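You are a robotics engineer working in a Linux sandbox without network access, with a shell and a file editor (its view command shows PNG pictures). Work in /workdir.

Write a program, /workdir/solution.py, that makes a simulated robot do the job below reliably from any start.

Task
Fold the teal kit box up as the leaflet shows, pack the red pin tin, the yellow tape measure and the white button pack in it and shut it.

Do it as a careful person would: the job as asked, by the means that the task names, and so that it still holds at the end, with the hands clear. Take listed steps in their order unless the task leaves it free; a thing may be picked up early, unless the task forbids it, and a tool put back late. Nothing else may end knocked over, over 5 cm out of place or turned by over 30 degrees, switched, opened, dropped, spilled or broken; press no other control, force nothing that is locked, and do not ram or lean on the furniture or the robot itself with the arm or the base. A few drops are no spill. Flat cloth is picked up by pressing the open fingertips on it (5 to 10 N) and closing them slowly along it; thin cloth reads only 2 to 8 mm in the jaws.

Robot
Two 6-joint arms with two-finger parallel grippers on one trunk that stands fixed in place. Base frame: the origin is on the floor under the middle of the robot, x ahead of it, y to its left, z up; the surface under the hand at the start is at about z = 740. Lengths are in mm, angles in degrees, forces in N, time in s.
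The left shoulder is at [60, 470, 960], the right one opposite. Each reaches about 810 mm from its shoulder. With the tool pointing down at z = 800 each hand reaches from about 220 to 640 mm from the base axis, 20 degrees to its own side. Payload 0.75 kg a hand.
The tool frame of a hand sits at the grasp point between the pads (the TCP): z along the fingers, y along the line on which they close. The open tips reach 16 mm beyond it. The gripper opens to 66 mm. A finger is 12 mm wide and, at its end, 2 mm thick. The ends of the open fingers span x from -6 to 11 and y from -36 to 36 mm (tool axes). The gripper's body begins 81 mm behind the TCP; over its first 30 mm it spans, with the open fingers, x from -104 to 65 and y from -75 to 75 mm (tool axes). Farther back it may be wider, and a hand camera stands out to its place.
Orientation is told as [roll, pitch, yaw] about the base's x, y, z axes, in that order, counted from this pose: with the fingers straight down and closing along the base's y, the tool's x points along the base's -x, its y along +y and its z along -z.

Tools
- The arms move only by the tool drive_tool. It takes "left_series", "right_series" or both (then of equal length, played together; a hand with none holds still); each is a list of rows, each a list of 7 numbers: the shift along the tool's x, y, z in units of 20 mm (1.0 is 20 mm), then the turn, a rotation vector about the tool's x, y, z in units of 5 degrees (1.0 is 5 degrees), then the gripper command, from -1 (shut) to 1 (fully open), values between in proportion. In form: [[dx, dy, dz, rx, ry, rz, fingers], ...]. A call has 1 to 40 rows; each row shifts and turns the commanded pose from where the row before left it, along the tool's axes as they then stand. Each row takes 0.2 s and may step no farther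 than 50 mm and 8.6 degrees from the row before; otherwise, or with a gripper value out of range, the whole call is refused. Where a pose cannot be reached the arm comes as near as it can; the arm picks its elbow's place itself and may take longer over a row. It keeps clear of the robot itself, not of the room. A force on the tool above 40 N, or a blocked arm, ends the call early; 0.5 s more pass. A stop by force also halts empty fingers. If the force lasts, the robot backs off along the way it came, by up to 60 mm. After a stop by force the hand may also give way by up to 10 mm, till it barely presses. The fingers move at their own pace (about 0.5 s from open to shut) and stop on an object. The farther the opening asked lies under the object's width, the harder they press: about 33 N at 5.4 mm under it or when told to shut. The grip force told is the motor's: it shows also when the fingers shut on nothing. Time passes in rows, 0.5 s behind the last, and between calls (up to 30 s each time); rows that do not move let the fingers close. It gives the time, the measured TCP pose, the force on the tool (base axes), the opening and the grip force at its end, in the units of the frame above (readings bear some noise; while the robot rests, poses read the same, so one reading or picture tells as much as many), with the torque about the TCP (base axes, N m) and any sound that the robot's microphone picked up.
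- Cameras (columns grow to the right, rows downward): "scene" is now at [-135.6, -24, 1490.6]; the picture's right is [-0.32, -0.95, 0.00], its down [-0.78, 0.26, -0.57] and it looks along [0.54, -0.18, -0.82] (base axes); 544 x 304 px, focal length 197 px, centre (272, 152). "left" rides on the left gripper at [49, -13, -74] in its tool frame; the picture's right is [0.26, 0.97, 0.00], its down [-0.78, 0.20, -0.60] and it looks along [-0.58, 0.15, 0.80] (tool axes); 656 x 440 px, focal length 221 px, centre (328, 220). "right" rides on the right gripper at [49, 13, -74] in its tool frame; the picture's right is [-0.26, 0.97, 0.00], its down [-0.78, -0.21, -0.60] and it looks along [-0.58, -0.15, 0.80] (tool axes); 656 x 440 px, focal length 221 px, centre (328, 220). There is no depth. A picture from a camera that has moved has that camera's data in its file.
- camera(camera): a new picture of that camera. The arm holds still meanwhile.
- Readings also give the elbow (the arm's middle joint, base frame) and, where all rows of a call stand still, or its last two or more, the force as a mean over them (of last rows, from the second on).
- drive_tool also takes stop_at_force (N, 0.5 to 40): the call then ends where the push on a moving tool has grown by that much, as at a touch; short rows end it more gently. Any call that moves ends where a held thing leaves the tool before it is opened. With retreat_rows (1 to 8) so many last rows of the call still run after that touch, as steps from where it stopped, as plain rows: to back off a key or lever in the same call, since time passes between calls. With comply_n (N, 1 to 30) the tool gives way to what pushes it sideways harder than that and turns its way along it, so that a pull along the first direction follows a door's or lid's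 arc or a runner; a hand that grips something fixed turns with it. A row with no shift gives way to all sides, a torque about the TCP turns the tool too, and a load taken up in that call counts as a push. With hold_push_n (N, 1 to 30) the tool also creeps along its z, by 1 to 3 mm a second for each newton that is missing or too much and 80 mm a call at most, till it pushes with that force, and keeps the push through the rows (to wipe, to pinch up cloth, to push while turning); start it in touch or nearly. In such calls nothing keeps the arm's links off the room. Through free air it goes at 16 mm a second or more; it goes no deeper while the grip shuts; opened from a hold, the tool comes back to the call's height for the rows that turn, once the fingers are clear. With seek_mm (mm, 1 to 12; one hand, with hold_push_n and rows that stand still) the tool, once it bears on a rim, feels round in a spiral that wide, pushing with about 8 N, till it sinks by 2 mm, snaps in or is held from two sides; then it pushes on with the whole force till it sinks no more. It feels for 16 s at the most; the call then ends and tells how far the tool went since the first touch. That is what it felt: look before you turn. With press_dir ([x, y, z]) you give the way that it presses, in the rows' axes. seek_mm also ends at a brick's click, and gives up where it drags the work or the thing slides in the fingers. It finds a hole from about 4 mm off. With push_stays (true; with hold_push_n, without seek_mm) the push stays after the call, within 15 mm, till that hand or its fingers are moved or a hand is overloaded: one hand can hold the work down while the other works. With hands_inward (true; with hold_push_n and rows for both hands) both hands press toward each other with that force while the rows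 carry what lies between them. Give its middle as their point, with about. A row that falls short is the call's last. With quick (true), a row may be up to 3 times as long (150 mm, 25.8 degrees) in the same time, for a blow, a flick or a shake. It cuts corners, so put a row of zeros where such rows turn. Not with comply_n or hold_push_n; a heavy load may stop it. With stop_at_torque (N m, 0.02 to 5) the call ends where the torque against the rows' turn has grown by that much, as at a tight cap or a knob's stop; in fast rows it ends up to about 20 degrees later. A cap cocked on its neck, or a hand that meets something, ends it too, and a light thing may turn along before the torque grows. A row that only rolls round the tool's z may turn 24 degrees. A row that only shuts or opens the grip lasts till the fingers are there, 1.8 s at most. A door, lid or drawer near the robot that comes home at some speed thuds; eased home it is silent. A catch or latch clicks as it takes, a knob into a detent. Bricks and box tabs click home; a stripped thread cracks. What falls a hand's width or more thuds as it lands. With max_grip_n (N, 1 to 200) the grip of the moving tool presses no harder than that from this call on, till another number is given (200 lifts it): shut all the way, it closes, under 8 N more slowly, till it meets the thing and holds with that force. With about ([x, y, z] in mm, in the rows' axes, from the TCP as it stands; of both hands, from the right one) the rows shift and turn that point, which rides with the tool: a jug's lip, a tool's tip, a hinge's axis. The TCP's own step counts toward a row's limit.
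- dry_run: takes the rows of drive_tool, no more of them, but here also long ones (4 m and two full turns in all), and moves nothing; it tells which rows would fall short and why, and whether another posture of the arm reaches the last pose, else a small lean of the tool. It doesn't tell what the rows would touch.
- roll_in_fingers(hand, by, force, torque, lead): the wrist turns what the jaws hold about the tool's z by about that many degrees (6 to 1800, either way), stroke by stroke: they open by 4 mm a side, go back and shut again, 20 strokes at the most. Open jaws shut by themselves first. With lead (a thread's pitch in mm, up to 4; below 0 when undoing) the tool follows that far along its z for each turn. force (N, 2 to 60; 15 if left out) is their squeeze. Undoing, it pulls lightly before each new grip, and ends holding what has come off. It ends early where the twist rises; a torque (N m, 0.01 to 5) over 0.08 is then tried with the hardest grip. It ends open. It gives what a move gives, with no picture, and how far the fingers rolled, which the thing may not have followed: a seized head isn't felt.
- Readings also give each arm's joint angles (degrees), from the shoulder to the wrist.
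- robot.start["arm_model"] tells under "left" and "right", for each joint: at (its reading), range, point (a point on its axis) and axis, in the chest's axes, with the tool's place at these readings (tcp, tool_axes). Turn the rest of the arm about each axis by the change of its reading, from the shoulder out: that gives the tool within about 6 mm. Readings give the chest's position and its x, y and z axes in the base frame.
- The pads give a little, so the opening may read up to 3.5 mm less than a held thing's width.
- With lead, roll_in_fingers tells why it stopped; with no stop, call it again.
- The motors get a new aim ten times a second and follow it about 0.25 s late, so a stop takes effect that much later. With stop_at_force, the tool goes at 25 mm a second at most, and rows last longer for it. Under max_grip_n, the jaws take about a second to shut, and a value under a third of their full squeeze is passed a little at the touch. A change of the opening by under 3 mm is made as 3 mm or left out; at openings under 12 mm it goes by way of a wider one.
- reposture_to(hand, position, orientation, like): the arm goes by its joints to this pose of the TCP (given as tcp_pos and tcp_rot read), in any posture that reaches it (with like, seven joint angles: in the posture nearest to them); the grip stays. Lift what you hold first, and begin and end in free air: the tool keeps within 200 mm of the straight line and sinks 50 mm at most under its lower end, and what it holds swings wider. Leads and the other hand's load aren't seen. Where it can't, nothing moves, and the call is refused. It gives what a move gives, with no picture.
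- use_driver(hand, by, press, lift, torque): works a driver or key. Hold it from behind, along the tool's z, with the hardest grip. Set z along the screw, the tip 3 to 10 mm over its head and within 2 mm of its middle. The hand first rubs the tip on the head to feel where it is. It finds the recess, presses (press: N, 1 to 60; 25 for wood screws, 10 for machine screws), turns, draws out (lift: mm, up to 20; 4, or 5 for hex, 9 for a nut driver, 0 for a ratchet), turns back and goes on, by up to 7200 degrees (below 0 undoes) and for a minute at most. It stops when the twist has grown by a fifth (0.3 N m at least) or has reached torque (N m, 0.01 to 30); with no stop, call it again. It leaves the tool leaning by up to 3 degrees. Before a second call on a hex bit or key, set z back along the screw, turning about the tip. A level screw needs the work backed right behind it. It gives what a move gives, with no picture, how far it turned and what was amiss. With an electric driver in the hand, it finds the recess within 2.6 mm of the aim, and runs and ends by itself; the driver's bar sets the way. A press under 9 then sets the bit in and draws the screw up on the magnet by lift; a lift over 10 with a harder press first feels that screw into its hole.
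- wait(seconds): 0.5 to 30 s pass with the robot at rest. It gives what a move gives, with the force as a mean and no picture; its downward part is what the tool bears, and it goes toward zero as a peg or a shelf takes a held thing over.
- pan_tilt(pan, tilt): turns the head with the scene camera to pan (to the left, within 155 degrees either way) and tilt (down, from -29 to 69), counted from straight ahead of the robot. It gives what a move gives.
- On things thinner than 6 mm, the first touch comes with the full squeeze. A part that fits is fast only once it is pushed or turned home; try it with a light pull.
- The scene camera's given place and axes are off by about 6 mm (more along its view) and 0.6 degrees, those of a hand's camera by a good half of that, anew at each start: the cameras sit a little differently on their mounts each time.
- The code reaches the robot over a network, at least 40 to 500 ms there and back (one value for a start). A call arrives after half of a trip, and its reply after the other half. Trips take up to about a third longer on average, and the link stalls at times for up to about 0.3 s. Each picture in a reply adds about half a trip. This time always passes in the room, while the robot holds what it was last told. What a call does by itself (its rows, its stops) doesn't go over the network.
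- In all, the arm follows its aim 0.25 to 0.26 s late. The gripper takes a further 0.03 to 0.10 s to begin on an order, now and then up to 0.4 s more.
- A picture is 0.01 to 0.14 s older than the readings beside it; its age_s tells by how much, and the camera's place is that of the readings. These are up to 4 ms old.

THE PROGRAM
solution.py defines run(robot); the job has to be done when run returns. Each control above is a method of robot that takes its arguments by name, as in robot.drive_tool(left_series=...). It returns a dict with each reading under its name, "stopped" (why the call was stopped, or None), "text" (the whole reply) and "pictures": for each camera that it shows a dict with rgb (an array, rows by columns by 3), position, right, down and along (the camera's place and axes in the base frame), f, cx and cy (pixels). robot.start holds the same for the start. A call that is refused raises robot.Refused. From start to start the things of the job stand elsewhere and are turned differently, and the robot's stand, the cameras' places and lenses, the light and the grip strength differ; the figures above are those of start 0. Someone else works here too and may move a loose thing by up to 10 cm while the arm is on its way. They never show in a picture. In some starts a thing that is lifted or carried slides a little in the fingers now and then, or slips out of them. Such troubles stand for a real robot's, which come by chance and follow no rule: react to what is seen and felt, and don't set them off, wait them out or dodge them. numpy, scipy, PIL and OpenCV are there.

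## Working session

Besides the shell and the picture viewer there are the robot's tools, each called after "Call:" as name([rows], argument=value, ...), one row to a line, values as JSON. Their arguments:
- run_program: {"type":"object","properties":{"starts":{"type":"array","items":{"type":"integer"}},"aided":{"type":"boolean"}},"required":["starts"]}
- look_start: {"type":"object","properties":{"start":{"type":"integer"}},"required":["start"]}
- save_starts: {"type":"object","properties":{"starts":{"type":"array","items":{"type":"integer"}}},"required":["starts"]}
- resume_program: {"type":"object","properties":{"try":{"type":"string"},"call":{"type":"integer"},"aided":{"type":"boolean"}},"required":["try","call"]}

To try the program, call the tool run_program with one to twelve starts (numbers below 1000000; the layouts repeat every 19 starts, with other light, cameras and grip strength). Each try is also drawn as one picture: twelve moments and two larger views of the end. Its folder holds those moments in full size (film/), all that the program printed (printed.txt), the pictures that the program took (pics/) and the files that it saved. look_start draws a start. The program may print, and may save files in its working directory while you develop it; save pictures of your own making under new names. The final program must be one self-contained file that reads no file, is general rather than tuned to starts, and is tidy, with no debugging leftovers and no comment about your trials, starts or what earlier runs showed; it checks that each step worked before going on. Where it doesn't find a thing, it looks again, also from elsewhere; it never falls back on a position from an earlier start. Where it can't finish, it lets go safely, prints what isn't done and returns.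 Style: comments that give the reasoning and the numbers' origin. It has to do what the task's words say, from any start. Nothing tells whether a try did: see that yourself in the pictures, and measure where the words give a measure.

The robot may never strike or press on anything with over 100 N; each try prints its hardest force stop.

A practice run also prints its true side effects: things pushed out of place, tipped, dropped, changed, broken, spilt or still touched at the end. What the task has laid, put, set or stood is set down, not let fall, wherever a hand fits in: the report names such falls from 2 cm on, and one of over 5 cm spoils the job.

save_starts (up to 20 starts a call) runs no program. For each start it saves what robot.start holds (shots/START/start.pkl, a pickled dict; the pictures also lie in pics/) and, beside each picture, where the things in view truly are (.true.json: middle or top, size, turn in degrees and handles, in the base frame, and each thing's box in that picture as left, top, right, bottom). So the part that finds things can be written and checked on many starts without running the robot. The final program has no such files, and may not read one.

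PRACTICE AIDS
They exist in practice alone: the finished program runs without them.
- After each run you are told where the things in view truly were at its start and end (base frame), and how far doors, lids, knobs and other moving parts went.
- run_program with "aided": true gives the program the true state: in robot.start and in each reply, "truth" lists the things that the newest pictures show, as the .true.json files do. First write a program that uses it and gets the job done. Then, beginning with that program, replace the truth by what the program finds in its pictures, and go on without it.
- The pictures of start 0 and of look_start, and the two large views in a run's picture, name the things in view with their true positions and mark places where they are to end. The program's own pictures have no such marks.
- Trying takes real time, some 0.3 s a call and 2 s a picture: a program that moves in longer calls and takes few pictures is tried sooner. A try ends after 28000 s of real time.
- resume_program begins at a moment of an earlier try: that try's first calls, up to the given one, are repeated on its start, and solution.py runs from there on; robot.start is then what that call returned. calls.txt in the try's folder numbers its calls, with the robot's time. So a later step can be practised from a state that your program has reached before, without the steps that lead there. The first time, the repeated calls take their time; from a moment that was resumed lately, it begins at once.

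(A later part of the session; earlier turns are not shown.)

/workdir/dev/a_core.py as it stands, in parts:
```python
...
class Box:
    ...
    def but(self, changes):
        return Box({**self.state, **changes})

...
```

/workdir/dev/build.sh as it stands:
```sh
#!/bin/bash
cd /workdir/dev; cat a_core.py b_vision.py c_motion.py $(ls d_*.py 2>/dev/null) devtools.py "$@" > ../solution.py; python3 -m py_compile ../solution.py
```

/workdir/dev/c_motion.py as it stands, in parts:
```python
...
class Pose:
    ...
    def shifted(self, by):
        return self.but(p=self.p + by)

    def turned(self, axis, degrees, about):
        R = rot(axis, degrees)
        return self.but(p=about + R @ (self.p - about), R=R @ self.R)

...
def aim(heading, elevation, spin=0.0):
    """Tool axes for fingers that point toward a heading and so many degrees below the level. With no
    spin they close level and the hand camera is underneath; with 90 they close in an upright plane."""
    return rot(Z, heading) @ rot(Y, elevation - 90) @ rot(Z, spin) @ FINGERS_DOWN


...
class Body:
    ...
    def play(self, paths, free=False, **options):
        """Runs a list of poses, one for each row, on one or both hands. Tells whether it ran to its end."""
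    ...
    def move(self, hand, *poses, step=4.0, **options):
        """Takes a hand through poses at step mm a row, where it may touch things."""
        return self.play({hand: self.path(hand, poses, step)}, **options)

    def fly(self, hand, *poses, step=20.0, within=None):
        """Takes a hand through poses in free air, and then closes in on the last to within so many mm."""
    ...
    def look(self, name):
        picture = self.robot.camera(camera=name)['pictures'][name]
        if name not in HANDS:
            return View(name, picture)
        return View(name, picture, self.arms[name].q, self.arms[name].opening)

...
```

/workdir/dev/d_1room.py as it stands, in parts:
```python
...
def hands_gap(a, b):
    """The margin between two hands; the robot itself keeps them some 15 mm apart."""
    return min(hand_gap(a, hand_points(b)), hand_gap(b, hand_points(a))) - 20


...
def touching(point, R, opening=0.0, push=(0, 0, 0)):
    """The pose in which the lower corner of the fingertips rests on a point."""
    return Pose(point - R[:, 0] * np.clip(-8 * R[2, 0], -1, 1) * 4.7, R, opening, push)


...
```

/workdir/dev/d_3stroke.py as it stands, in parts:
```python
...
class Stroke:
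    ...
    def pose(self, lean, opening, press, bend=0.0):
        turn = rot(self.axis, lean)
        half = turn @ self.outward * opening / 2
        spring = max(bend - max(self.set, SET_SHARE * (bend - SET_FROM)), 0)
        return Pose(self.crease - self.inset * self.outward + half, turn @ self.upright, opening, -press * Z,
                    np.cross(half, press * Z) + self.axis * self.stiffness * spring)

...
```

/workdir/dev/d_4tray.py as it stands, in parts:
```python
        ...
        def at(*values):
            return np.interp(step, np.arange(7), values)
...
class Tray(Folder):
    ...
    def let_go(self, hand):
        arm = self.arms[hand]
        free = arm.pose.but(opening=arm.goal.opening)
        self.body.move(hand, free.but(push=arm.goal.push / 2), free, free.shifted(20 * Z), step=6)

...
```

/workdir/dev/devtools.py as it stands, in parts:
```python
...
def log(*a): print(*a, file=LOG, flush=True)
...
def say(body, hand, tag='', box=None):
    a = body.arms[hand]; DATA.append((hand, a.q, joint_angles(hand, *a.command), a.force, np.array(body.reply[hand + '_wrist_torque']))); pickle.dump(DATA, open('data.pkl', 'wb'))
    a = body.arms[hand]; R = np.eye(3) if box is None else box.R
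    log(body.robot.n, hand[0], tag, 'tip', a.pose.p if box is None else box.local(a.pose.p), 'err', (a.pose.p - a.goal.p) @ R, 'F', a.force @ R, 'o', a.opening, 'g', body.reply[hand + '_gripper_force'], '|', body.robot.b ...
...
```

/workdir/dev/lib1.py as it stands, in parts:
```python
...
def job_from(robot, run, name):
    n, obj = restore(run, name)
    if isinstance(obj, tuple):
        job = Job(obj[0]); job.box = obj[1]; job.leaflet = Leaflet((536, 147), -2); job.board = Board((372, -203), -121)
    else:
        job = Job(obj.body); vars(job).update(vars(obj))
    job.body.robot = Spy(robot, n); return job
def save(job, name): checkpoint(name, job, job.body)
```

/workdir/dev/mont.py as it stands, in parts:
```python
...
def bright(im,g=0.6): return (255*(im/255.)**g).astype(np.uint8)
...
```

View /workdir/v/leaf.png

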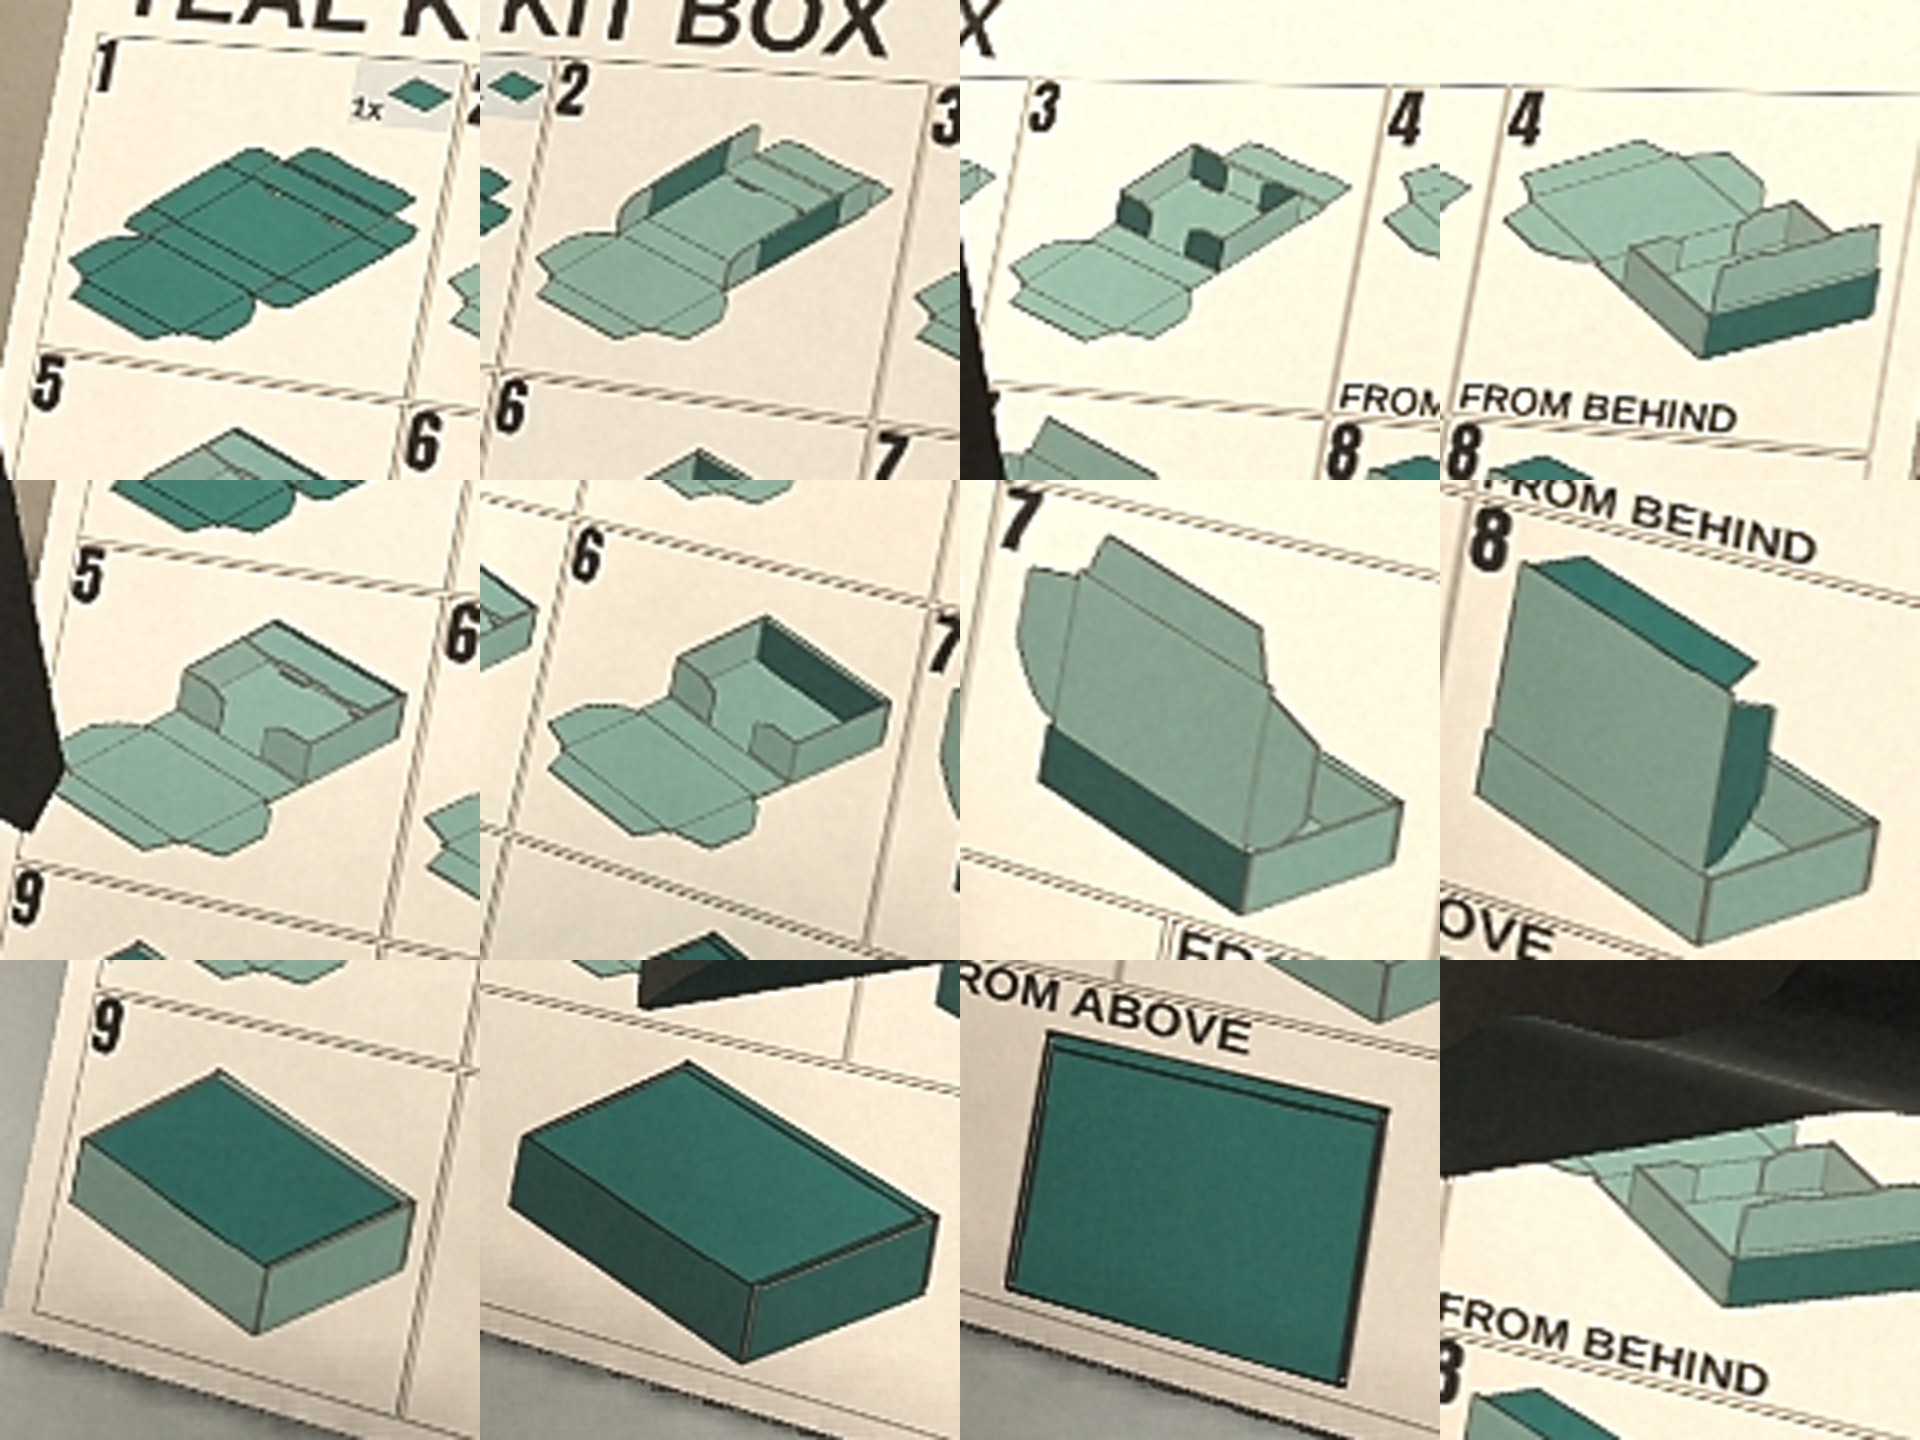

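View /workdir/runs/027_start16/film.png

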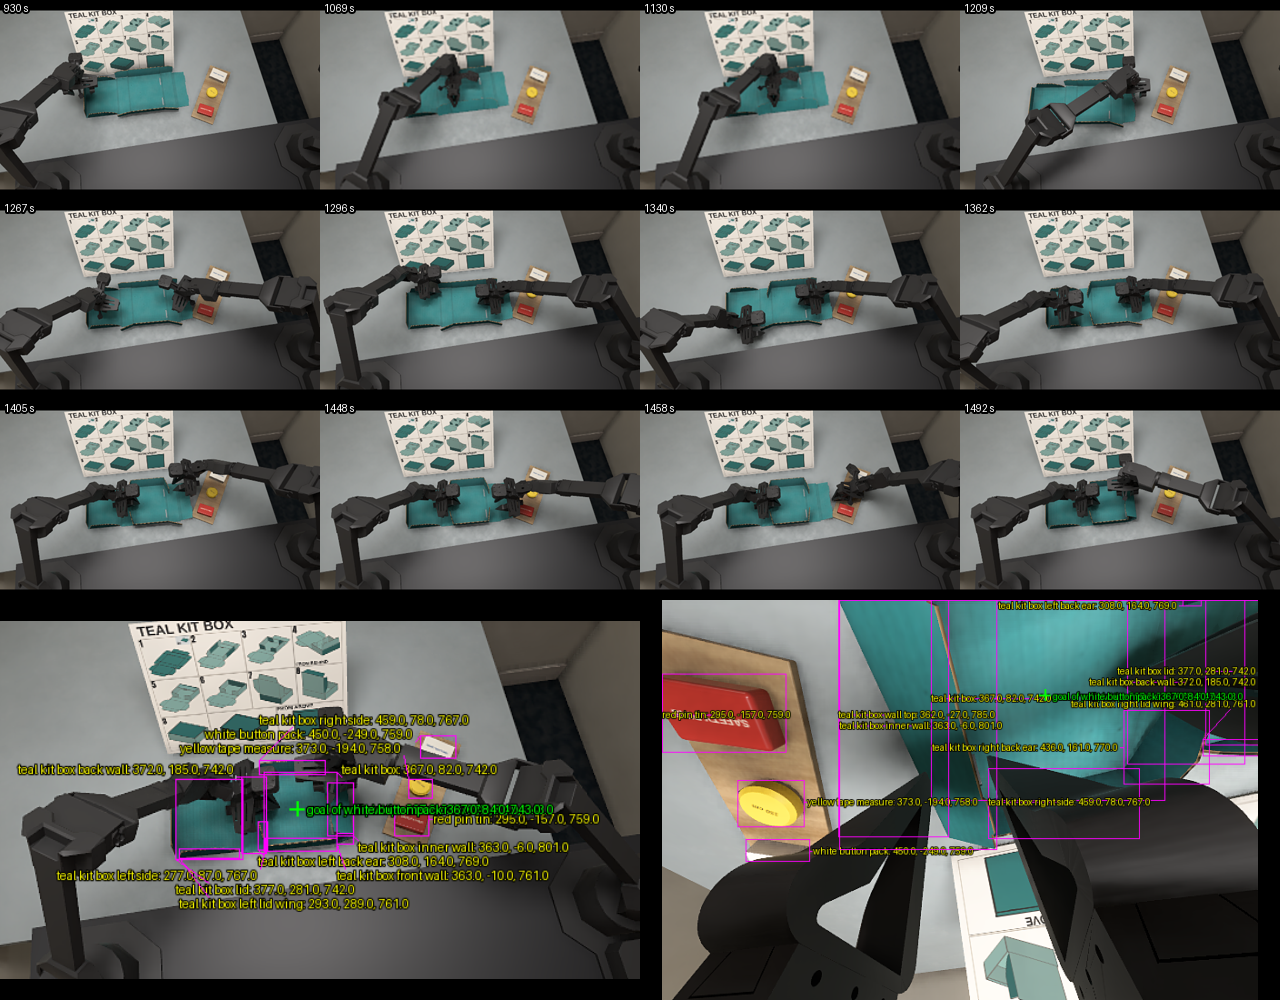

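```bash
cd /workdir/dev; ./lg 027 250 | tail -50; ./lg 028 250 | tail -40
```

```text
 143 miss [-2.4 -3.6 0.3] 141.6 79.3
 -> 559 x=364 y=81 yaw=-3 far=79.3 FBE=72.2 FFE=-3.4 FW=91.3 inner=12.4 near=85 NFE=-17.1 top=7.7
EAR near back ear [2, 4, 16, 33, 9] 28 20
 -3 miss [0.1 -1. 0.5] -4.7 85.0
 26 miss [-0.1 0.4 0.3] 24.7 85.0
 55 miss [0.3 0.9 -0.3] 57.4 82.0
 85 miss [0.9 0.3 1.3] 87.3 83.0
 114 miss [3.1 0.4 2.] 119.5 82.0
 143 miss [4.9 0.9 1.] 153.4 80.1
 -> 578 x=365 y=81 yaw=-3 far=79.3 FBE=72.2 FFE=-3.4 inner=12.4 near=80.1 NBE=78.1 NFE=-17.1 NW=90.5 top=7.7
EAR far front ear [24, 24, 33, 34, 40] 13 20
 9 miss [-1.1 -0.7 -0.7] 12.0 81.2
 35 miss [0.5 -1.4 -0.3] 42.3 82.3
 62 miss [5.1 -2.8 -0.3] 73.0 83.1
 89 miss [1.8 -0.4 1.4] 93.9 83.1
 116 miss [-2.9 1.6 0.8] 117.7 81.0
 143 miss [-4.7 3.4 -0.2] 144.9 79.5
 -> 599 x=366 y=80 yaw=-3 far=73.6 FBE=72.2 FFE=73.5 inner=12.4 near=80.1 NBE=78 NFE=-17.1 top=7.7
EAR near front ear [8, 19, 27, 30, 12] 13 20
 -3 miss [-0.3 -1.7 -1.2] -2.8 80.8
 26 miss [1.1 0.3 1.9] 22.5 81.9
 55 miss [-1. 0.6 0.1] 56.3 83.2
 85 miss [2.6 0.7 2.1] 86.5 83.4
 114 miss [3.3 0. 3.2] 119.9 82.4
 143 miss [6.3 -1.6 2.2] 155.7 81.3
 -> 619 x=366 y=80 yaw=-3 far=73.6 FBE=72.2 FFE=73.5 inner=12.4 near=81.3 NBE=78 NFE=78.9 top=7.7
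CHECKPOINT ears call 619
[-4, -5, 11, 31, 45, 40, 34, 32, 32, 32, 32, 31, 30, 28, 25, 23] [208, 196, 181, 157, 119, 102, 92, 82, 68, 52, 33, 18, 4, 2, 5, 7]
 -> 625 x=366 y=80 yaw=-3 far=73.6 FBE=72.2 FFE=73.5 inner=12.4 near=81.3 NBE=78 NFE=78.9 top=7.7
626 L [-189. 5.] U [-180.9 12.] miss [-1.2 1.8 -1.4] off [0. 0. 0.] F [-6.5 -10.7 10.1] g 0.1 | y=80.0 f=-0.0 t=7.8 i=12.0 f=73.6 n=81.3 e=73.5 e=78.9
627 L [-180.4 24.2] U [-160.5 43.4] miss [-2.9 -1.5 -2.3] off [-0.9 1.4 -1.1] F [0.8 -3.5 -2.] g 0.0 | y=82.0 f=5.5 t=23.1 i=26.8 f=73.6 n=81.3 e=73.5 e=78.9
628 L [-162.6 39.] U [-132.7 66.3] miss [-2.6 2.7 0.9] off [-3.2 0.2 -3.] F [0.8 -3.6 -4.8] g 0.1 | y=82.0 f=20.6 t=32.7 i=33.6 f=73.6 n=81.3 e=73.5 e=78.9
629 L [-127. 47.7] U [-90.5 80.5] miss [0.4 -0.3 0.9] off [-5.3 2.3 -2.3] F [-1.9 -6.2 3.8] g 0.1 | y=82.0 f=48.9 t=41.0 i=32.3 f=73.6 n=81.0 e=73.5 e=79.4
630 L [-108.7 45.2] U [-72.4 78.3] miss [0.8 0.6 2.8] off [-5. 2.1 -1.6] F [-0.3 -4.5 4.5] g 0.0 | y=82.0 f=59.0 t=47.1 i=32.6 f=73.6 n=79.7 e=78.3 e=81.8
631 L [-99.9 41.1] U [-63.5 74.1] miss [0.6 2.7 3.9] off [-4.3 2.6 0.7] F [-2. -6. 5.1] g 0.4 | y=82.0 f=63.5 t=53.6 i=32.3 f=73.6 n=79.6 e=80.2 e=83.0
632 L [-92.3 39.9] U [-53.7 70.9] miss [0.7 1. 2.1] off [-3.8 4.7 3.8] F [-2.7 -5.3 6.8] g 1.8 | y=82.0 f=71.1 t=54.8 i=32.3 f=73.7 n=79.6 e=91.1 e=85.0
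633 L [-87.4 43.5] U [-47.3 68.2] miss [1. -1.6 -1.3] off [-3.3 5.5 5.5] F [-1.7 -5.2 7.9] g 1.9 | y=82.0 f=76.4 t=54.8 i=32.7 f=74.5 n=79.6 e=99.5 e=87.7
634 L [-83.9 45.5] U [-42.1 64.9] miss [1.1 -5. -3.7] off [-2.5 4.2 4.4] F [-2.3 -3.6 10.1] g 5.3 | y=82.0 f=81.1 t=54.8 i=33.8 f=76.4 n=80.2 e=107.1 e=94.4
635 L [-81.2 47.2] U [-38.1 61.3] miss [1.5 -7.8 -6.3] off [-1.6 0.2 1.5] F [-0.7 -0.9 10.2] g 7.2 | y=82.0 f=84.9 t=53.2 i=37.1 f=78.6 n=81.1 e=113.5 e=99.7
636 L [-79.2 45.] U [-38.4 53.1] miss [1.2 -8. -5.] off [-0.4 -6. -3.5] F [-1. -1.6 12.3] g 8.5 | y=82.0 f=87.0 t=55.9 i=44.6 f=86.6 n=84.8 e=116.3 e=100.4
637 L [-89.2 27.2] U [-53.8 28.9] miss [3. 5.5 12.5] off [0.6 -12.4 -7.6] F [-2.5 -5.7 3.8] g 1.3 | y=82.0 f=88.2 t=59.4 i=91.3 f=86.8 n=86.8 e=89.4 e=89.4
638 L [-82.2 26.8] U [-53.8 27.4] miss [5.7 1. 6.9] off [3. -8. 2.4] F [-3.9 -7.6 3.5] g 0.9 | y=82.0 f=88.3 t=58.9 i=93.2 f=86.9 n=86.9 e=89.4 e=89.4
639 L [-77.8 27.8] U [-57.6 28.2] miss [6.3 -1.8 -1.] off [7.5 -7.3 7.9] F [-5.3 -9.6 4.7] g 3.9 | y=82.0 f=88.7 t=58.3 i=99.3 f=87.0 n=87.0 e=89.5 e=89.5
640 L [-76.7 25.5] U [-63.6 25.7] miss [5.3 -1.9 -3.6] off [12. -8.7 7.1] F [0.8 1.4 9.2] g 6.3 | y=82.0 f=90.5 t=60.5 i=110.6 f=87.7 n=87.7 e=90.8 e=90.8
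641 pinch L [-75.8 25.2] U [-67.8 25.3] miss [5. -0.2 -3.3] off [12. -10.3 4.3] F [1.9 5.1 7.2] g 32.9 | y=82.0 f=90.4 t=61.6 i=118.0 f=87.9 n=87.9 e=89.9 e=89.9
642 pinch L [-75.8 25.1] U [-67.8 25.2] miss [4.9 -0.2 -3.2] off [12. -10.4 2.] F [-9.4 -14. 15.8] g 33.3 | y=83.0 f=90.4 t=61.5 i=118.1 f=88.0 n=88.0 e=90.0 e=90.0
CHECKPOINT pinched call 642
643 r loose tip [-3.4 -70. 21.4] err [1.6 1.8 -3.8] F [5.2 10.1 -4.1] o 30.7 g 1.5 | x=367 y=83 yaw=-3 far=87.9 FBE=72.1 FFE=89.5 front=88.6 inner=105.7 near=87.9 NBE=78 NFE=89.5 top=52.4
 -> 648 x=367 y=82 yaw=-3 far=83.3 FBE=72.1 FW=91.3 front=51 inner=63.2 near=86 NBE=78 NW=90.5 top=33.4
CHECKPOINT front call 648
/workdir/runs/028_start16
643 L [-80. 21.9] U [-53.2 22.1] miss [3.5 0.6 3.] off [4. -4. 0.] F [-7.5 -14.8 -0.8] g 2.7 | y=83.0 f=89.4 t=49.8 i=102.2 f=87.2 n=87.9 e=89.6 e=89.6
644 L [-79.1 32.2] U [-52.1 32.2] miss [1.4 -0.4 3.8] off [5.8 -3.7 1.5] F [-0.7 -3.1 -7.] g 3.7 | y=83.0 f=90.5 t=45.5 i=97.5 f=86.8 n=87.7 e=91.2 e=90.0
645 L [-78.6 43.1] U [-51.9 43.3] miss [-0.5 -0.7 2.8] off [6.5 -3.9 3.4] F [0.2 0. -6.5] g 2.2 | y=83.0 f=90.3 t=41.5 i=86.4 f=86.5 n=87.4 e=91.0 e=89.8
 ! 646 ['stopped in row 2 (right hand): the held thing left the tool; the commanded pose is now the measured one']
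647 L [-81.2 37.5] U [-56. 37.6] miss [-3.3 2.1 0.4] off [6.2 -4.3 4.8] F [2.2 5.3 3.4] g 0.6 | y=84.0 f=88.0 t=46.5 i=96.3 f=85.9 n=87.1 e=89.3 e=89.4
648 L [-79.3 26.2] U [-59.1 26.1] miss [-2.5 1.5 3.9] off [4.6 -3.2 5.] F [1.2 3.5 5.6] g 1.6 | y=84.0 f=89.1 t=53.1 i=106.7 f=86.9 n=87.1 e=89.5 e=89.5
649 L [-79.9 23.3] U [-62.2 23.2] miss [-1.3 2.1 0.7] off [3.3 -2.5 7.] F [5.7 10.2 0.2] g 0.9 | y=83.0 f=89.4 t=54.6 i=110.2 f=87.2 n=87.3 e=89.5 e=89.5
650 L [-79.9 17.6] U [-65.6 17.5] miss [-0.9 2.3 0.4] off [2.7 -1.4 7.3] F [1.3 2.1 5.] g 1.9 | y=83.0 f=89.9 t=56.3 i=115.8 f=87.7 n=87.7 e=89.7 e=89.7
651 L [-79.5 13.2] U [-68.2 13.1] miss [-1. 1.4 -1.1] off [2.3 -0.3 7.6] F [0.7 0.6 7.9] g 3.5 | y=83.0 f=90.4 t=57.2 i=119.5 f=87.8 n=87.8 e=89.9 e=89.9
652 pinch L [-78.4 12.4] U [-70.1 12.3] miss [-0.9 1.8 -0.3] off [1.8 0.4 7.] F [-3. -6.2 3.7] g 19.5 | y=83.0 f=90.5 t=58.8 i=120.6 f=87.8 n=87.8 e=90.0 e=90.0
CHECKPOINT pinched call 652
654 r side tip [39.5 -60.7 23.3] err [-12.5 10.3 3.3] F [-4.7 -5.2 -2.4] o 10.3 g 30.0 | x=393 y=93 yaw=8 back=1.9 far=87.8 FBE=72 FFE=90 FW=91.3 front=90.5 inner=120.8 lid=0.6 near=87.9 NFE=90 tilt=3 top=58.6 z=747
[(np.float64(-0.07980977134234024), -70, -70, 40, 90), (np.float64(-0.9808060461467676), -55, -70, 40, 90), (np.float64(-2.0374217831333965), -55, -50, 50, 90), (np.float64(-4.166672922257462), -55, -50, 60, 0), (np.float64(-4.70382141294192), -70, -
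659 l 0 tip [-70.1 -69.8 55.6] err [-0.1 1.2 -0.4] F [-1.5 0.7 3.9] o 0.0 g 25.9 | x=412 y=95 yaw=-2 back=-1.8 far=87.9 FBE=72 FFE=90 front=90.5 inner=119.5 lid=-0.6 near=88 NFE=90 tilt=2 top=60 z=752
660 l 8 tip [-72.9 -64.2 44.2] err [-2.9 6.8 -11.8] F [-1.8 -0.2 2.4] o 0.0 g 26.0 | x=412 y=95 yaw=-2 back=-1.8 far=87.9 FBE=72 FFE=90 front=90.5 inner=119.5 lid=-0.6 near=88 NFE=90 tilt=2 top=60 z=752
661 l 16 tip [-73.7 -58.4 39.5] err [-3.7 12.6 -16.5] F [1.4 -1.2 0.6] o 0.0 g 26.0 | x=412 y=95 yaw=-2 back=-1.8 far=87.9 FBE=72 FFE=90 front=90.5 inner=119.5 lid=-0.6 near=88 NFE=90 tilt=2 top=60 z=752
662 l 24 tip [-79.8 -50.8 27.7] err [-9.8 20.2 -28.3] F [0.2 -1. 1.5] o 0.0 g 26.2 | x=412 y=95 yaw=-2 back=-1.8 far=87.9 FBE=72 FFE=90 front=90.5 inner=119.5 lid=-0.6 near=88 NFE=90 tilt=2 top=60 z=753
663 l 32 tip [-85.1 -42. 13.4] err [-15.1 29. -42.6] F [1.1 -1.1 2.1] o 0.0 g 25.6 | x=412 y=95 yaw=-2 back=-1.8 far=87.9 FBE=72 FFE=90 front=90.5 inner=119.5 lid=-0.6 near=88 NFE=90 tilt=2 top=60 z=753
665 r loose tip [56.9 -61.6 31.] err [10.4 -1.3 5.9] F [7.3 10.8 -2.6] o 28.7 g 2.1 | x=421 y=85 yaw=-2 far=88.1 FBE=71.8 FFE=89.3 front=86.8 inner=101 near=88.1 NFE=89.3 top=42.5
 -> 670 x=420 y=75 yaw=-3 back=0.9 far=88.1 FBE=71.8 front=85.6 inner=95.5 lid=0.8 near=88.1 NW=90.3 tilt=13 top=42.3 z=796
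CHECKPOINT front call 670
```

```bash
cd /workdir/dev; cp r_roll.py r.py; cat >> r.py <<'EOF'
def run(robot):
    job = job_from(robot, '027', 'pinched'); body = job.body; job.box = job.box.but(dict(x=366, y=83, front=90, top=61, inner=118)); body.heard = ''
    box = job.box; V = box.R[:, 1]; arm = job.arms['right']
    p0 = arm.pose.but(opening=0, push=-4 * Z)
    body.move('right', p0, p0, max_grip_n=12); say(body, 'right', 'neutral', box)
    off = np.zeros(3)
    for t in (-7, -14, -21, -28, -28):
        p = p0.turned(V, t, p0.p); body.move('right', p.shifted(off), step=6); miss = p.p - arm.pose.p; off = np.clip(off + 0.6 * miss, -12, 12); say(body, 'right', f'tilt {t}', box)
    job.let_go('left'); say(body, 'right', 'left off', box)
    job.observe('left'); box = job.box
    for u in (68,):
        p = touching(box.at(u, -71.5, 57), aim(box['yaw'] - 110, 40, 0), 0)
        log('gap', hands_gap(p, arm.pose))
        body.fly('left', job.arms['left'].goal.shifted(55 * Z), p.shifted(box.R[:, 1] * 70 + 25 * Z), p.shifted(10 * Z), step=12, within=1.5); say(body, 'left', 'over', box)
        body.look('left'); off = np.zeros(3)
        for f in (0, 6, 12, 18, 24, 30):
            body.move('left', p.but(push=-f * Z).shifted(off), step=3); say(body, 'left', f, box)
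            off += 0.6 * (p.p - job.arms['left'].pose.p) * [1, 1, 0]
            if 'click' in body.heard: break
        body.look('left')
        if 'click' not in body.heard:
            body.play({'right': [arm.goal] * 5}, max_grip_n=200); say(body, 'right', 'pinch', box)
        job.let_go('left'); say(body, 'left', 'off', box)
    save(job, 'pressed')
    loose = arm.pose.but(opening=60)
    body.move('right', loose, loose, step=8); say(body, 'right', 'loose', job.box)
    body.move('right', loose.shifted(-70 * loose.R[:, 2]), step=8)
    job.observe('right', 'left'); save(job, 'front')
EOF
./build.sh lib1.py r.py
```

```text
(no output)
```

Call:
resume_program(try="027_start16", call=642, aided=true)

```text
start 16: the program ran to its end; ended at 1518 s after 27 calls; force stops 1, the hardest at 40 N; side effects: kit box inner is still touched; picture: runs/029_start16/film.png
truly, at the start (base frame, mm): teal kit box middle [385.0, 117.0, 741.0], turned -4.0 degrees; red pin tin middle [295.0, -157.0, 759.0], turned -118.0 degrees; teal kit box inside top [385.0, 119.0, 743.0], turned -4.0 degrees; yellow tape measure middle [372.0, -203.0, 758.0], turned -141.0 degrees; white button pack middle [449.0, -249.0, 759.0], turned -125.0 degrees; teal kit box left side middle [270.0, 126.0, 741.0], turned to 0.0 degrees (shut 90.0, open 0.0); teal kit box left front ear middle [263.0, 24.0, 741.0], turned to -0.0 degrees (shut 90.0, open 0.0); teal kit box left back ear middle [278.0, 227.0, 741.0], turned to 0.0 degrees (shut 90.0, open 0.0); teal kit box front wall middle [377.0, 15.0, 741.0], turned to -0.0 degrees (shut 90.0, open 0.0); notions board middle [372.0, -203.0, 744.0], turned -121.0 degrees; teal kit box inner wall middle [373.0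, -42.0, 741.0], turned to -0.0 degrees (shut 90.0, open 0.0); teal kit box wall top middle [375.0, -14.0, 741.0], turned to -0.0 degrees (shut 90.0, open 0.0); teal kit box back wall middle [393.0, 219.0, 741.0], turned to -0.0 degrees (shut 90.0, open 0.0); teal kit box left lid wing middle [296.0, 327.0, 741.0], turned to 0.0 degrees (shut 90.0, open 0.0); teal kit box right side middle [499.0, 108.0, 741.0], turned to 0.0 degrees (shut 90.0, open 0.0); teal kit box lid middle [400.0, 316.0, 741.0], turned to 0.0 degrees (shut 90.0, open 0.0)
truly, at the end (base frame, mm): teal kit box middle [370.0, 73.0, 741.0], turned -4.0 degrees; red pin tin middle [295.0, -157.0, 759.0], turned -118.0 degrees; teal kit box inside top [371.0, 75.0, 743.0], turned -4.0 degrees; yellow tape measure middle [373.0, -194.0, 758.0], turned -142.0 degrees; white button pack middle [450.0, -249.0, 759.0], turned -125.0 degrees; teal kit box right front ear middle [426.0, -5.0, 768.0], turned to 87.5 degrees (shut 90.0, open 0.0); teal kit box inner wall middle [366.0, 7.0, 793.0], turned to 80.2 degrees (shut 90.0, open 0.0); teal kit box wall top middle [364.0, -19.0, 793.0], turned to 36.0 degrees (shut 90.0, open 0.0); teal kit box right side middle [460.0, 67.0, 767.0], turned to 87.1 degrees (shut 90.0, open 0.0); teal kit box left front ear middle [304.0, 3.0, 768.0], turned to 87.5 degrees (shut 90.0, open 0.0); teal kit box front wall middle [365.0, -12.0, 766.0], turned to 70.8 degrees (shut 90.0, open 0.0); teal kit box left side middle [280.0, 79.0, 767.0], turned to 87.1 degrees (shut 90.0, open 0.0); teal kit box right back ear middle [439.0, 151.0, 768.0], turned to 72.0 degrees (shut 90.0, open 0.0); teal kit box left back ear middle [314.0, 156.0, 768.0], turned to 77.8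 degrees (shut 90.0, open 0.0); teal kit box back wall middle [377.0, 175.0, 741.0], turned to -0.0 degrees (shut 90.0, open 0.0); box leaflet middle [631.0, 147.0, 873.0], turned -92.0 degrees
truly, parts that move: teal kit box left side turns from 90 (shut) to 0 (open) degrees: 0 at the start, 0 to 88 on the way, 87.1 at the end; teal kit box left front ear turns from 90 (shut) to 0 (open) degrees: -0 at the start, -0 to 87.5 on the way, 87.5 at the end; teal kit box left back ear turns from 90 (shut) to 0 (open) degrees: 0 at the start, 0 to 78 on the way, 77.8 at the end; teal kit box front wall turns from 90 (shut) to 0 (open) degrees: -0 at the start, -0 to 90.5 on the way, 70.8 at the end; teal kit box inner wall turns from 90 (shut) to 0 (open) degrees: -0 at the start, -0 to 119.1 on the way, 80.2 at the end; teal kit box wall top turns from 90 (shut) to 0 (open) degrees: -0 at the start, -0 to 61.5 on the way, 36 at the end; teal kit box back wall turns from 90 (shut) to 0 (open) degrees: -0 at the start, -0.9 to 0.1 on the way, -0 at the end; teal kit box left lid wing turns from 90 (shut) to 0 (open) degrees: 0 at the start, 0 to 90.5 on the way, 90.5 at the end
```

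```bash
cd /workdir/dev; ./lg "" 260
```

```text
/workdir/runs/029_start16
643 r neutral tip [-4.5 -74.7 25.1] err [0.3 0.1 -0.1] F [3.3 7. 3.2] o 8.4 g 14.0 | x=367 y=83 yaw=-3 far=88 FBE=72.1 front=90.4 inner=118.2 near=88 NBE=78 NW=90.5 top=61.4
644 r tilt -7 tip [-3.9 -74.9 24.5] err [0.9 -0.1 -0.7] F [3.2 5.5 4.5] o 8.5 g 13.7 | x=367 y=83 yaw=-3 far=88 FBE=72.1 front=90.4 inner=118.3 near=88 NBE=78 NW=90.5 top=61.3
645 r tilt -14 tip [-3.1 -75. 24.4] err [2.2 -0.3 -1.2] F [3.9 8.9 -0.3] o 8.5 g 12.9 | x=367 y=83 yaw=-3 far=88 FBE=72.1 front=90.4 inner=118.4 near=88 NBE=78 NW=90.5 top=61.2
646 r tilt -21 tip [-2.5 -75.3 24.2] err [3.8 -0.7 -1.9] F [5.3 10.6 -3.8] o 8.6 g 13.6 | x=367 y=83 yaw=-3 far=88 FBE=72.1 front=90.4 inner=118.5 near=88 NBE=78 NW=90.5 top=61
647 r tilt -28 tip [-2.1 -75.3 24.3] err [5.5 -1. -2.4] F [5.1 8.5 -4.7] o 8.6 g 13.2 | x=367 y=83 yaw=-3 far=88 FBE=72.1 front=90.5 inner=118.7 near=88 NBE=78 NW=90.5 top=60.8
648 r tilt -28 tip [-3.2 -75.5 24.6] err [6. -1.6 -2.6] F [2.9 3. -5.9] o 8.5 g 13.0 | x=367 y=82 yaw=-3 far=88 FBE=72.1 front=90.5 inner=118.7 near=88 NBE=78 NW=90.5 top=60.8
649 r left off tip [-6.4 -75.5 24.4] err [2.8 -1.5 -2.8] F [0.8 1. -2.7] o 8.5 g 13.3 | x=364 y=82 yaw=-3 far=88 FBE=72.1 front=90.5 inner=118.7 near=88 NBE=78 NW=90.5 top=60.8
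 -> 651 x=364 y=82 yaw=-3 far=88 FBE=72.1 front=90.5 inner=118.7 near=88 NBE=78 NW=90.5 top=60.8
gap 7.014844069788456
654 l over tip [66. -75.1 69.9] err [-1. -0.7 -0.7] F [-0.5 -1. -2.8] o 0.0 g 26.1 | x=363 y=83 yaw=-3 far=88 FBE=72.1 front=90.5 inner=118.7 near=88 NBE=78 top=60.8 z=743
656 l 0 tip [67.5 -74. 62.5] err [0.5 0.3 1.9] F [-7.3 4.9 2.2] o 0.0 g 25.9 | x=363 y=83 yaw=-3 far=88 FBE=72.1 FFE=90 front=90.5 inner=118.7 near=88 NBE=78 top=60.8 z=743
657 l 6 tip [67.3 -71.2 58.9] err [0.7 3.3 -1.7] F [-4.5 1.2 7.9] o 0.0 g 26.0 | x=362 y=83 yaw=-3 far=88 FBE=72.1 FFE=90 front=90.5 inner=118.7 near=88 NBE=78 tilt=1 top=60.8 z=743
658 l 12 tip [67.5 -64.6 50.] err [1.1 11.8 -10.6] F [-2.5 4.3 13.4] o 0.0 g 26.2 | x=362 y=83 yaw=-3 back=-0.9 far=88 FBE=72.1 FFE=90 front=90.4 inner=118.2 near=88 NBE=78 tilt=1 top=61.4 z=743
659 l 18 tip [63.5 -60.7 35.3] err [-2.6 21.5 -25.3] F [-8.9 8. 19.8] o 0.0 g 25.7 | x=363 y=83 yaw=-3 far=87.9 FBE=72.1 FFE=90 front=90.5 inner=118.5 near=88 NBE=78 tilt=1 top=61 z=743
660 l 24 tip [65.8 -62.4 33.6] err [-2.4 28. -27.] F [-13.2 12.6 29.4] o 0.0 g 25.5 | x=365 y=82 yaw=-4 far=87.8 FBE=72.1 FFE=90 front=90.5 inner=118.6 near=88 NBE=78 tilt=1 top=60.9 z=744
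 ! 661 ['stopped in row 3 (left hand): the force on the tool passed its limit at 40 N (the readings are from after the stop); the commanded pose is now the measured one']
661 l 30 tip [66.4 -66.4 32.7] err [0. 0. 0.] F [3. -3.2 0.9] o 0.0 g 0.1 | x=371 y=80 yaw=-5 far=87.8 FBE=72.1 FFE=90 front=90.5 inner=118.6 near=88 NBE=78 tilt=2 top=60.9 z=745
663 r pinch tip [1.7 -76.8 26.9] err [9. -3.9 -0.4] F [0.1 1.4 2.9] o 8.1 g 32.9 | x=371 y=80 yaw=-5 far=87.8 FBE=72.1 FFE=90 front=90.5 inner=118.9 near=88 NBE=78 tilt=2 top=60.6 z=744
664 l off tip [66.6 -66.6 54.1] err [0.3 -0. 1.2] F [5. -3.4 -3.8] o 0.0 g 0.1 | x=370 y=80 yaw=-5 far=87.9 FBE=72.1 FFE=90 front=90.5 inner=119.1 near=88 NBE=78 tilt=1 top=60.4 z=744
CHECKPOINT pressed call 664
665 r loose tip [11.5 -79.7 25.6] err [9.9 -2.7 -1.] F [1.9 3.2 -0.6] o 59.9 g 0.0 | x=370 y=73 yaw=-4 far=87.3 FBE=72 FFE=87.7 front=72 inner=80.8 near=87.3 NBE=77.8 top=36
 -> 669 x=370 y=73 yaw=-4 far=87.1 FBE=72 FFE=87.5 front=70.8 inner=80.2 near=87.1 NBE=77.8 NFE=87.5 top=36
CHECKPOINT front call 669
```

```bash
cd /workdir/dev; cat mont.py; ls ../runs/029_start16/pics ../runs/027_start16/pics ../runs/028_start16/pics | head -120; tail -32 ../runs/029_start16/calls.txt | cut -c1-150
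```

```text
import cv2, numpy as np, sys, glob
def mont(ims, out, cols=3, w=656, labels=None):
    L=[]
    for i,im in enumerate(ims):
        h=int(round(w*440/656)); c=np.zeros((h,w,3),np.uint8); s=min(w/im.shape[1],h/im.shape[0])
        r=cv2.resize(im,None,fx=s,fy=s,interpolation=cv2.INTER_AREA if s<1 else cv2.INTER_CUBIC)[:h,:w]; c[:r.shape[0],:r.shape[1]]=r
        if labels: cv2.putText(c,str(labels[i]),(4,16),0,0.55,(0,0,0),3); cv2.putText(c,str(labels[i]),(4,16),0,0.55,(0,255,255),1)
        L.append(c)
    while len(L)%cols: L.append(np.zeros_like(L[0]))
    cv2.imwrite(out,np.vstack([np.hstack(L[i:i+cols]) for i in range(0,len(L),cols)]))
def bright(im,g=0.6): return (255*(im/255.)**g).astype(np.uint8)
if __name__=='__main__':
    run=sorted(glob.glob(f'/workdir/runs/{sys.argv[1]}*'))[0]
    fs=sorted(glob.glob(run+'/pics/*.png'))[3:]
    sl=eval('np.s_['+sys.argv[2]+']') if len(sys.argv)>2 else np.s_[:]
    fs=fs[sl] if isinstance(sl,slice) else [fs[i] for i in np.atleast_1d(sl)]
    cols=int(sys.argv[3]) if len(sys.argv)>3 else 3; w=int(sys.argv[4]) if len(sys.argv)>4 else 544
    ims=[cv2.imread(f) for f in fs]
    ims=[bright(im if 'scene' in f else cv2.rotate(im,cv2.ROTATE_180),0.75) for im,f in zip(ims,fs)]
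    mont(ims,'/workdir/v/m.png',cols,w,[f.split('/')[-1][:-4] for f in fs]); print(len(fs))
../runs/027_start16/pics:
571_scene.json
571_scene.png
582_left.json
582_left.png
583_scene.json
583_scene.png
595_scene.json
595_scene.png
605_left.json
605_left.png
606_scene.json
606_scene.png
615_left.json
615_left.png
616_right.json
616_right.png
617_scene.json
617_scene.png
624_left.json
624_left.png
625_scene.json
625_scene.png
634_left.json
634_left.png
635_right.json
635_right.png
636_scene.json
636_scene.png
645_right.json
645_right.png
646_scene.json
646_scene.png
655_right.json
655_right.png
656_left.json
656_left.png
657_scene.json
657_scene.png
665_right.json
665_right.png
666_scene.json
666_scene.png
675_right.json
675_right.png
676_left.json
676_left.png
677_scene.json
677_scene.png
682_right.json
682_right.png
683_scene.json
683_scene.png
704_right.json
704_right.png
705_left.json
705_left.png
706_scene.json
706_scene.png

../runs/028_start16/pics:
732_right.json
732_right.png
733_left.json
733_left.png
734_scene.json
734_scene.png

../runs/029_start16/pics:
714_left.json
714_left.png
715_scene.json
715_scene.png
719_left.json
719_left.png
726_left.json
726_left.png
731_right.json
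731_right.png
732_left.json
732_left.png
733_scene.json
733_scene.png
638 1481.3 s drive_tool
639 1482.2 s drive_tool
640 1483.7 s drive_tool
641 1484.7 s drive_tool
642 1485.4 s drive_tool
643 1487.4 s drive_tool
644 1489.0 s drive_tool
645 1490.6 s drive_tool
646 1492.1 s drive_tool
647 1493.7 s drive_tool
648 1494.5 s drive_tool
649 1496.6 s drive_tool
650 1496.8 s camera
651 1497.0 s camera
652 1501.4 s drive_tool
653 1502.3 s drive_tool
654 1503.3 s drive_tool
655 1503.3 s camera
656 1504.8 s drive_tool
657 1505.7 s drive_tool
658 1506.7 s drive_tool
659 1507.8 s drive_tool
660 1509.0 s drive_tool
661 1510.3 s drive_tool
662 1510.4 s camera
663 1512.0 s drive_tool
664 1513.8 s drive_tool
665 1515.3 s drive_tool
666 1517.7 s drive_tool
667 1517.8 s camera
668 1518.0 s camera
669 1518.1 s camera
```

```bash
cd /workdir/dev; python3 - <<'EOF'
import cv2, numpy as np
from mont import bright
R='/workdir/runs/029_start16/pics/'
ims=[bright(cv2.rotate(cv2.imread(R+f+'.png'),cv2.ROTATE_180),0.55) for f in ('714_left','719_left','726_left','731_right')]
ims=[cv2.resize(i,None,fx=1.4,fy=1.4,interpolation=cv2.INTER_CUBIC) for i in ims]
cv2.imwrite('/workdir/v/m.png',np.vstack([np.hstack(ims[:2]),np.hstack(ims[2:])]))
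EOF
```

```text
(no output)
```

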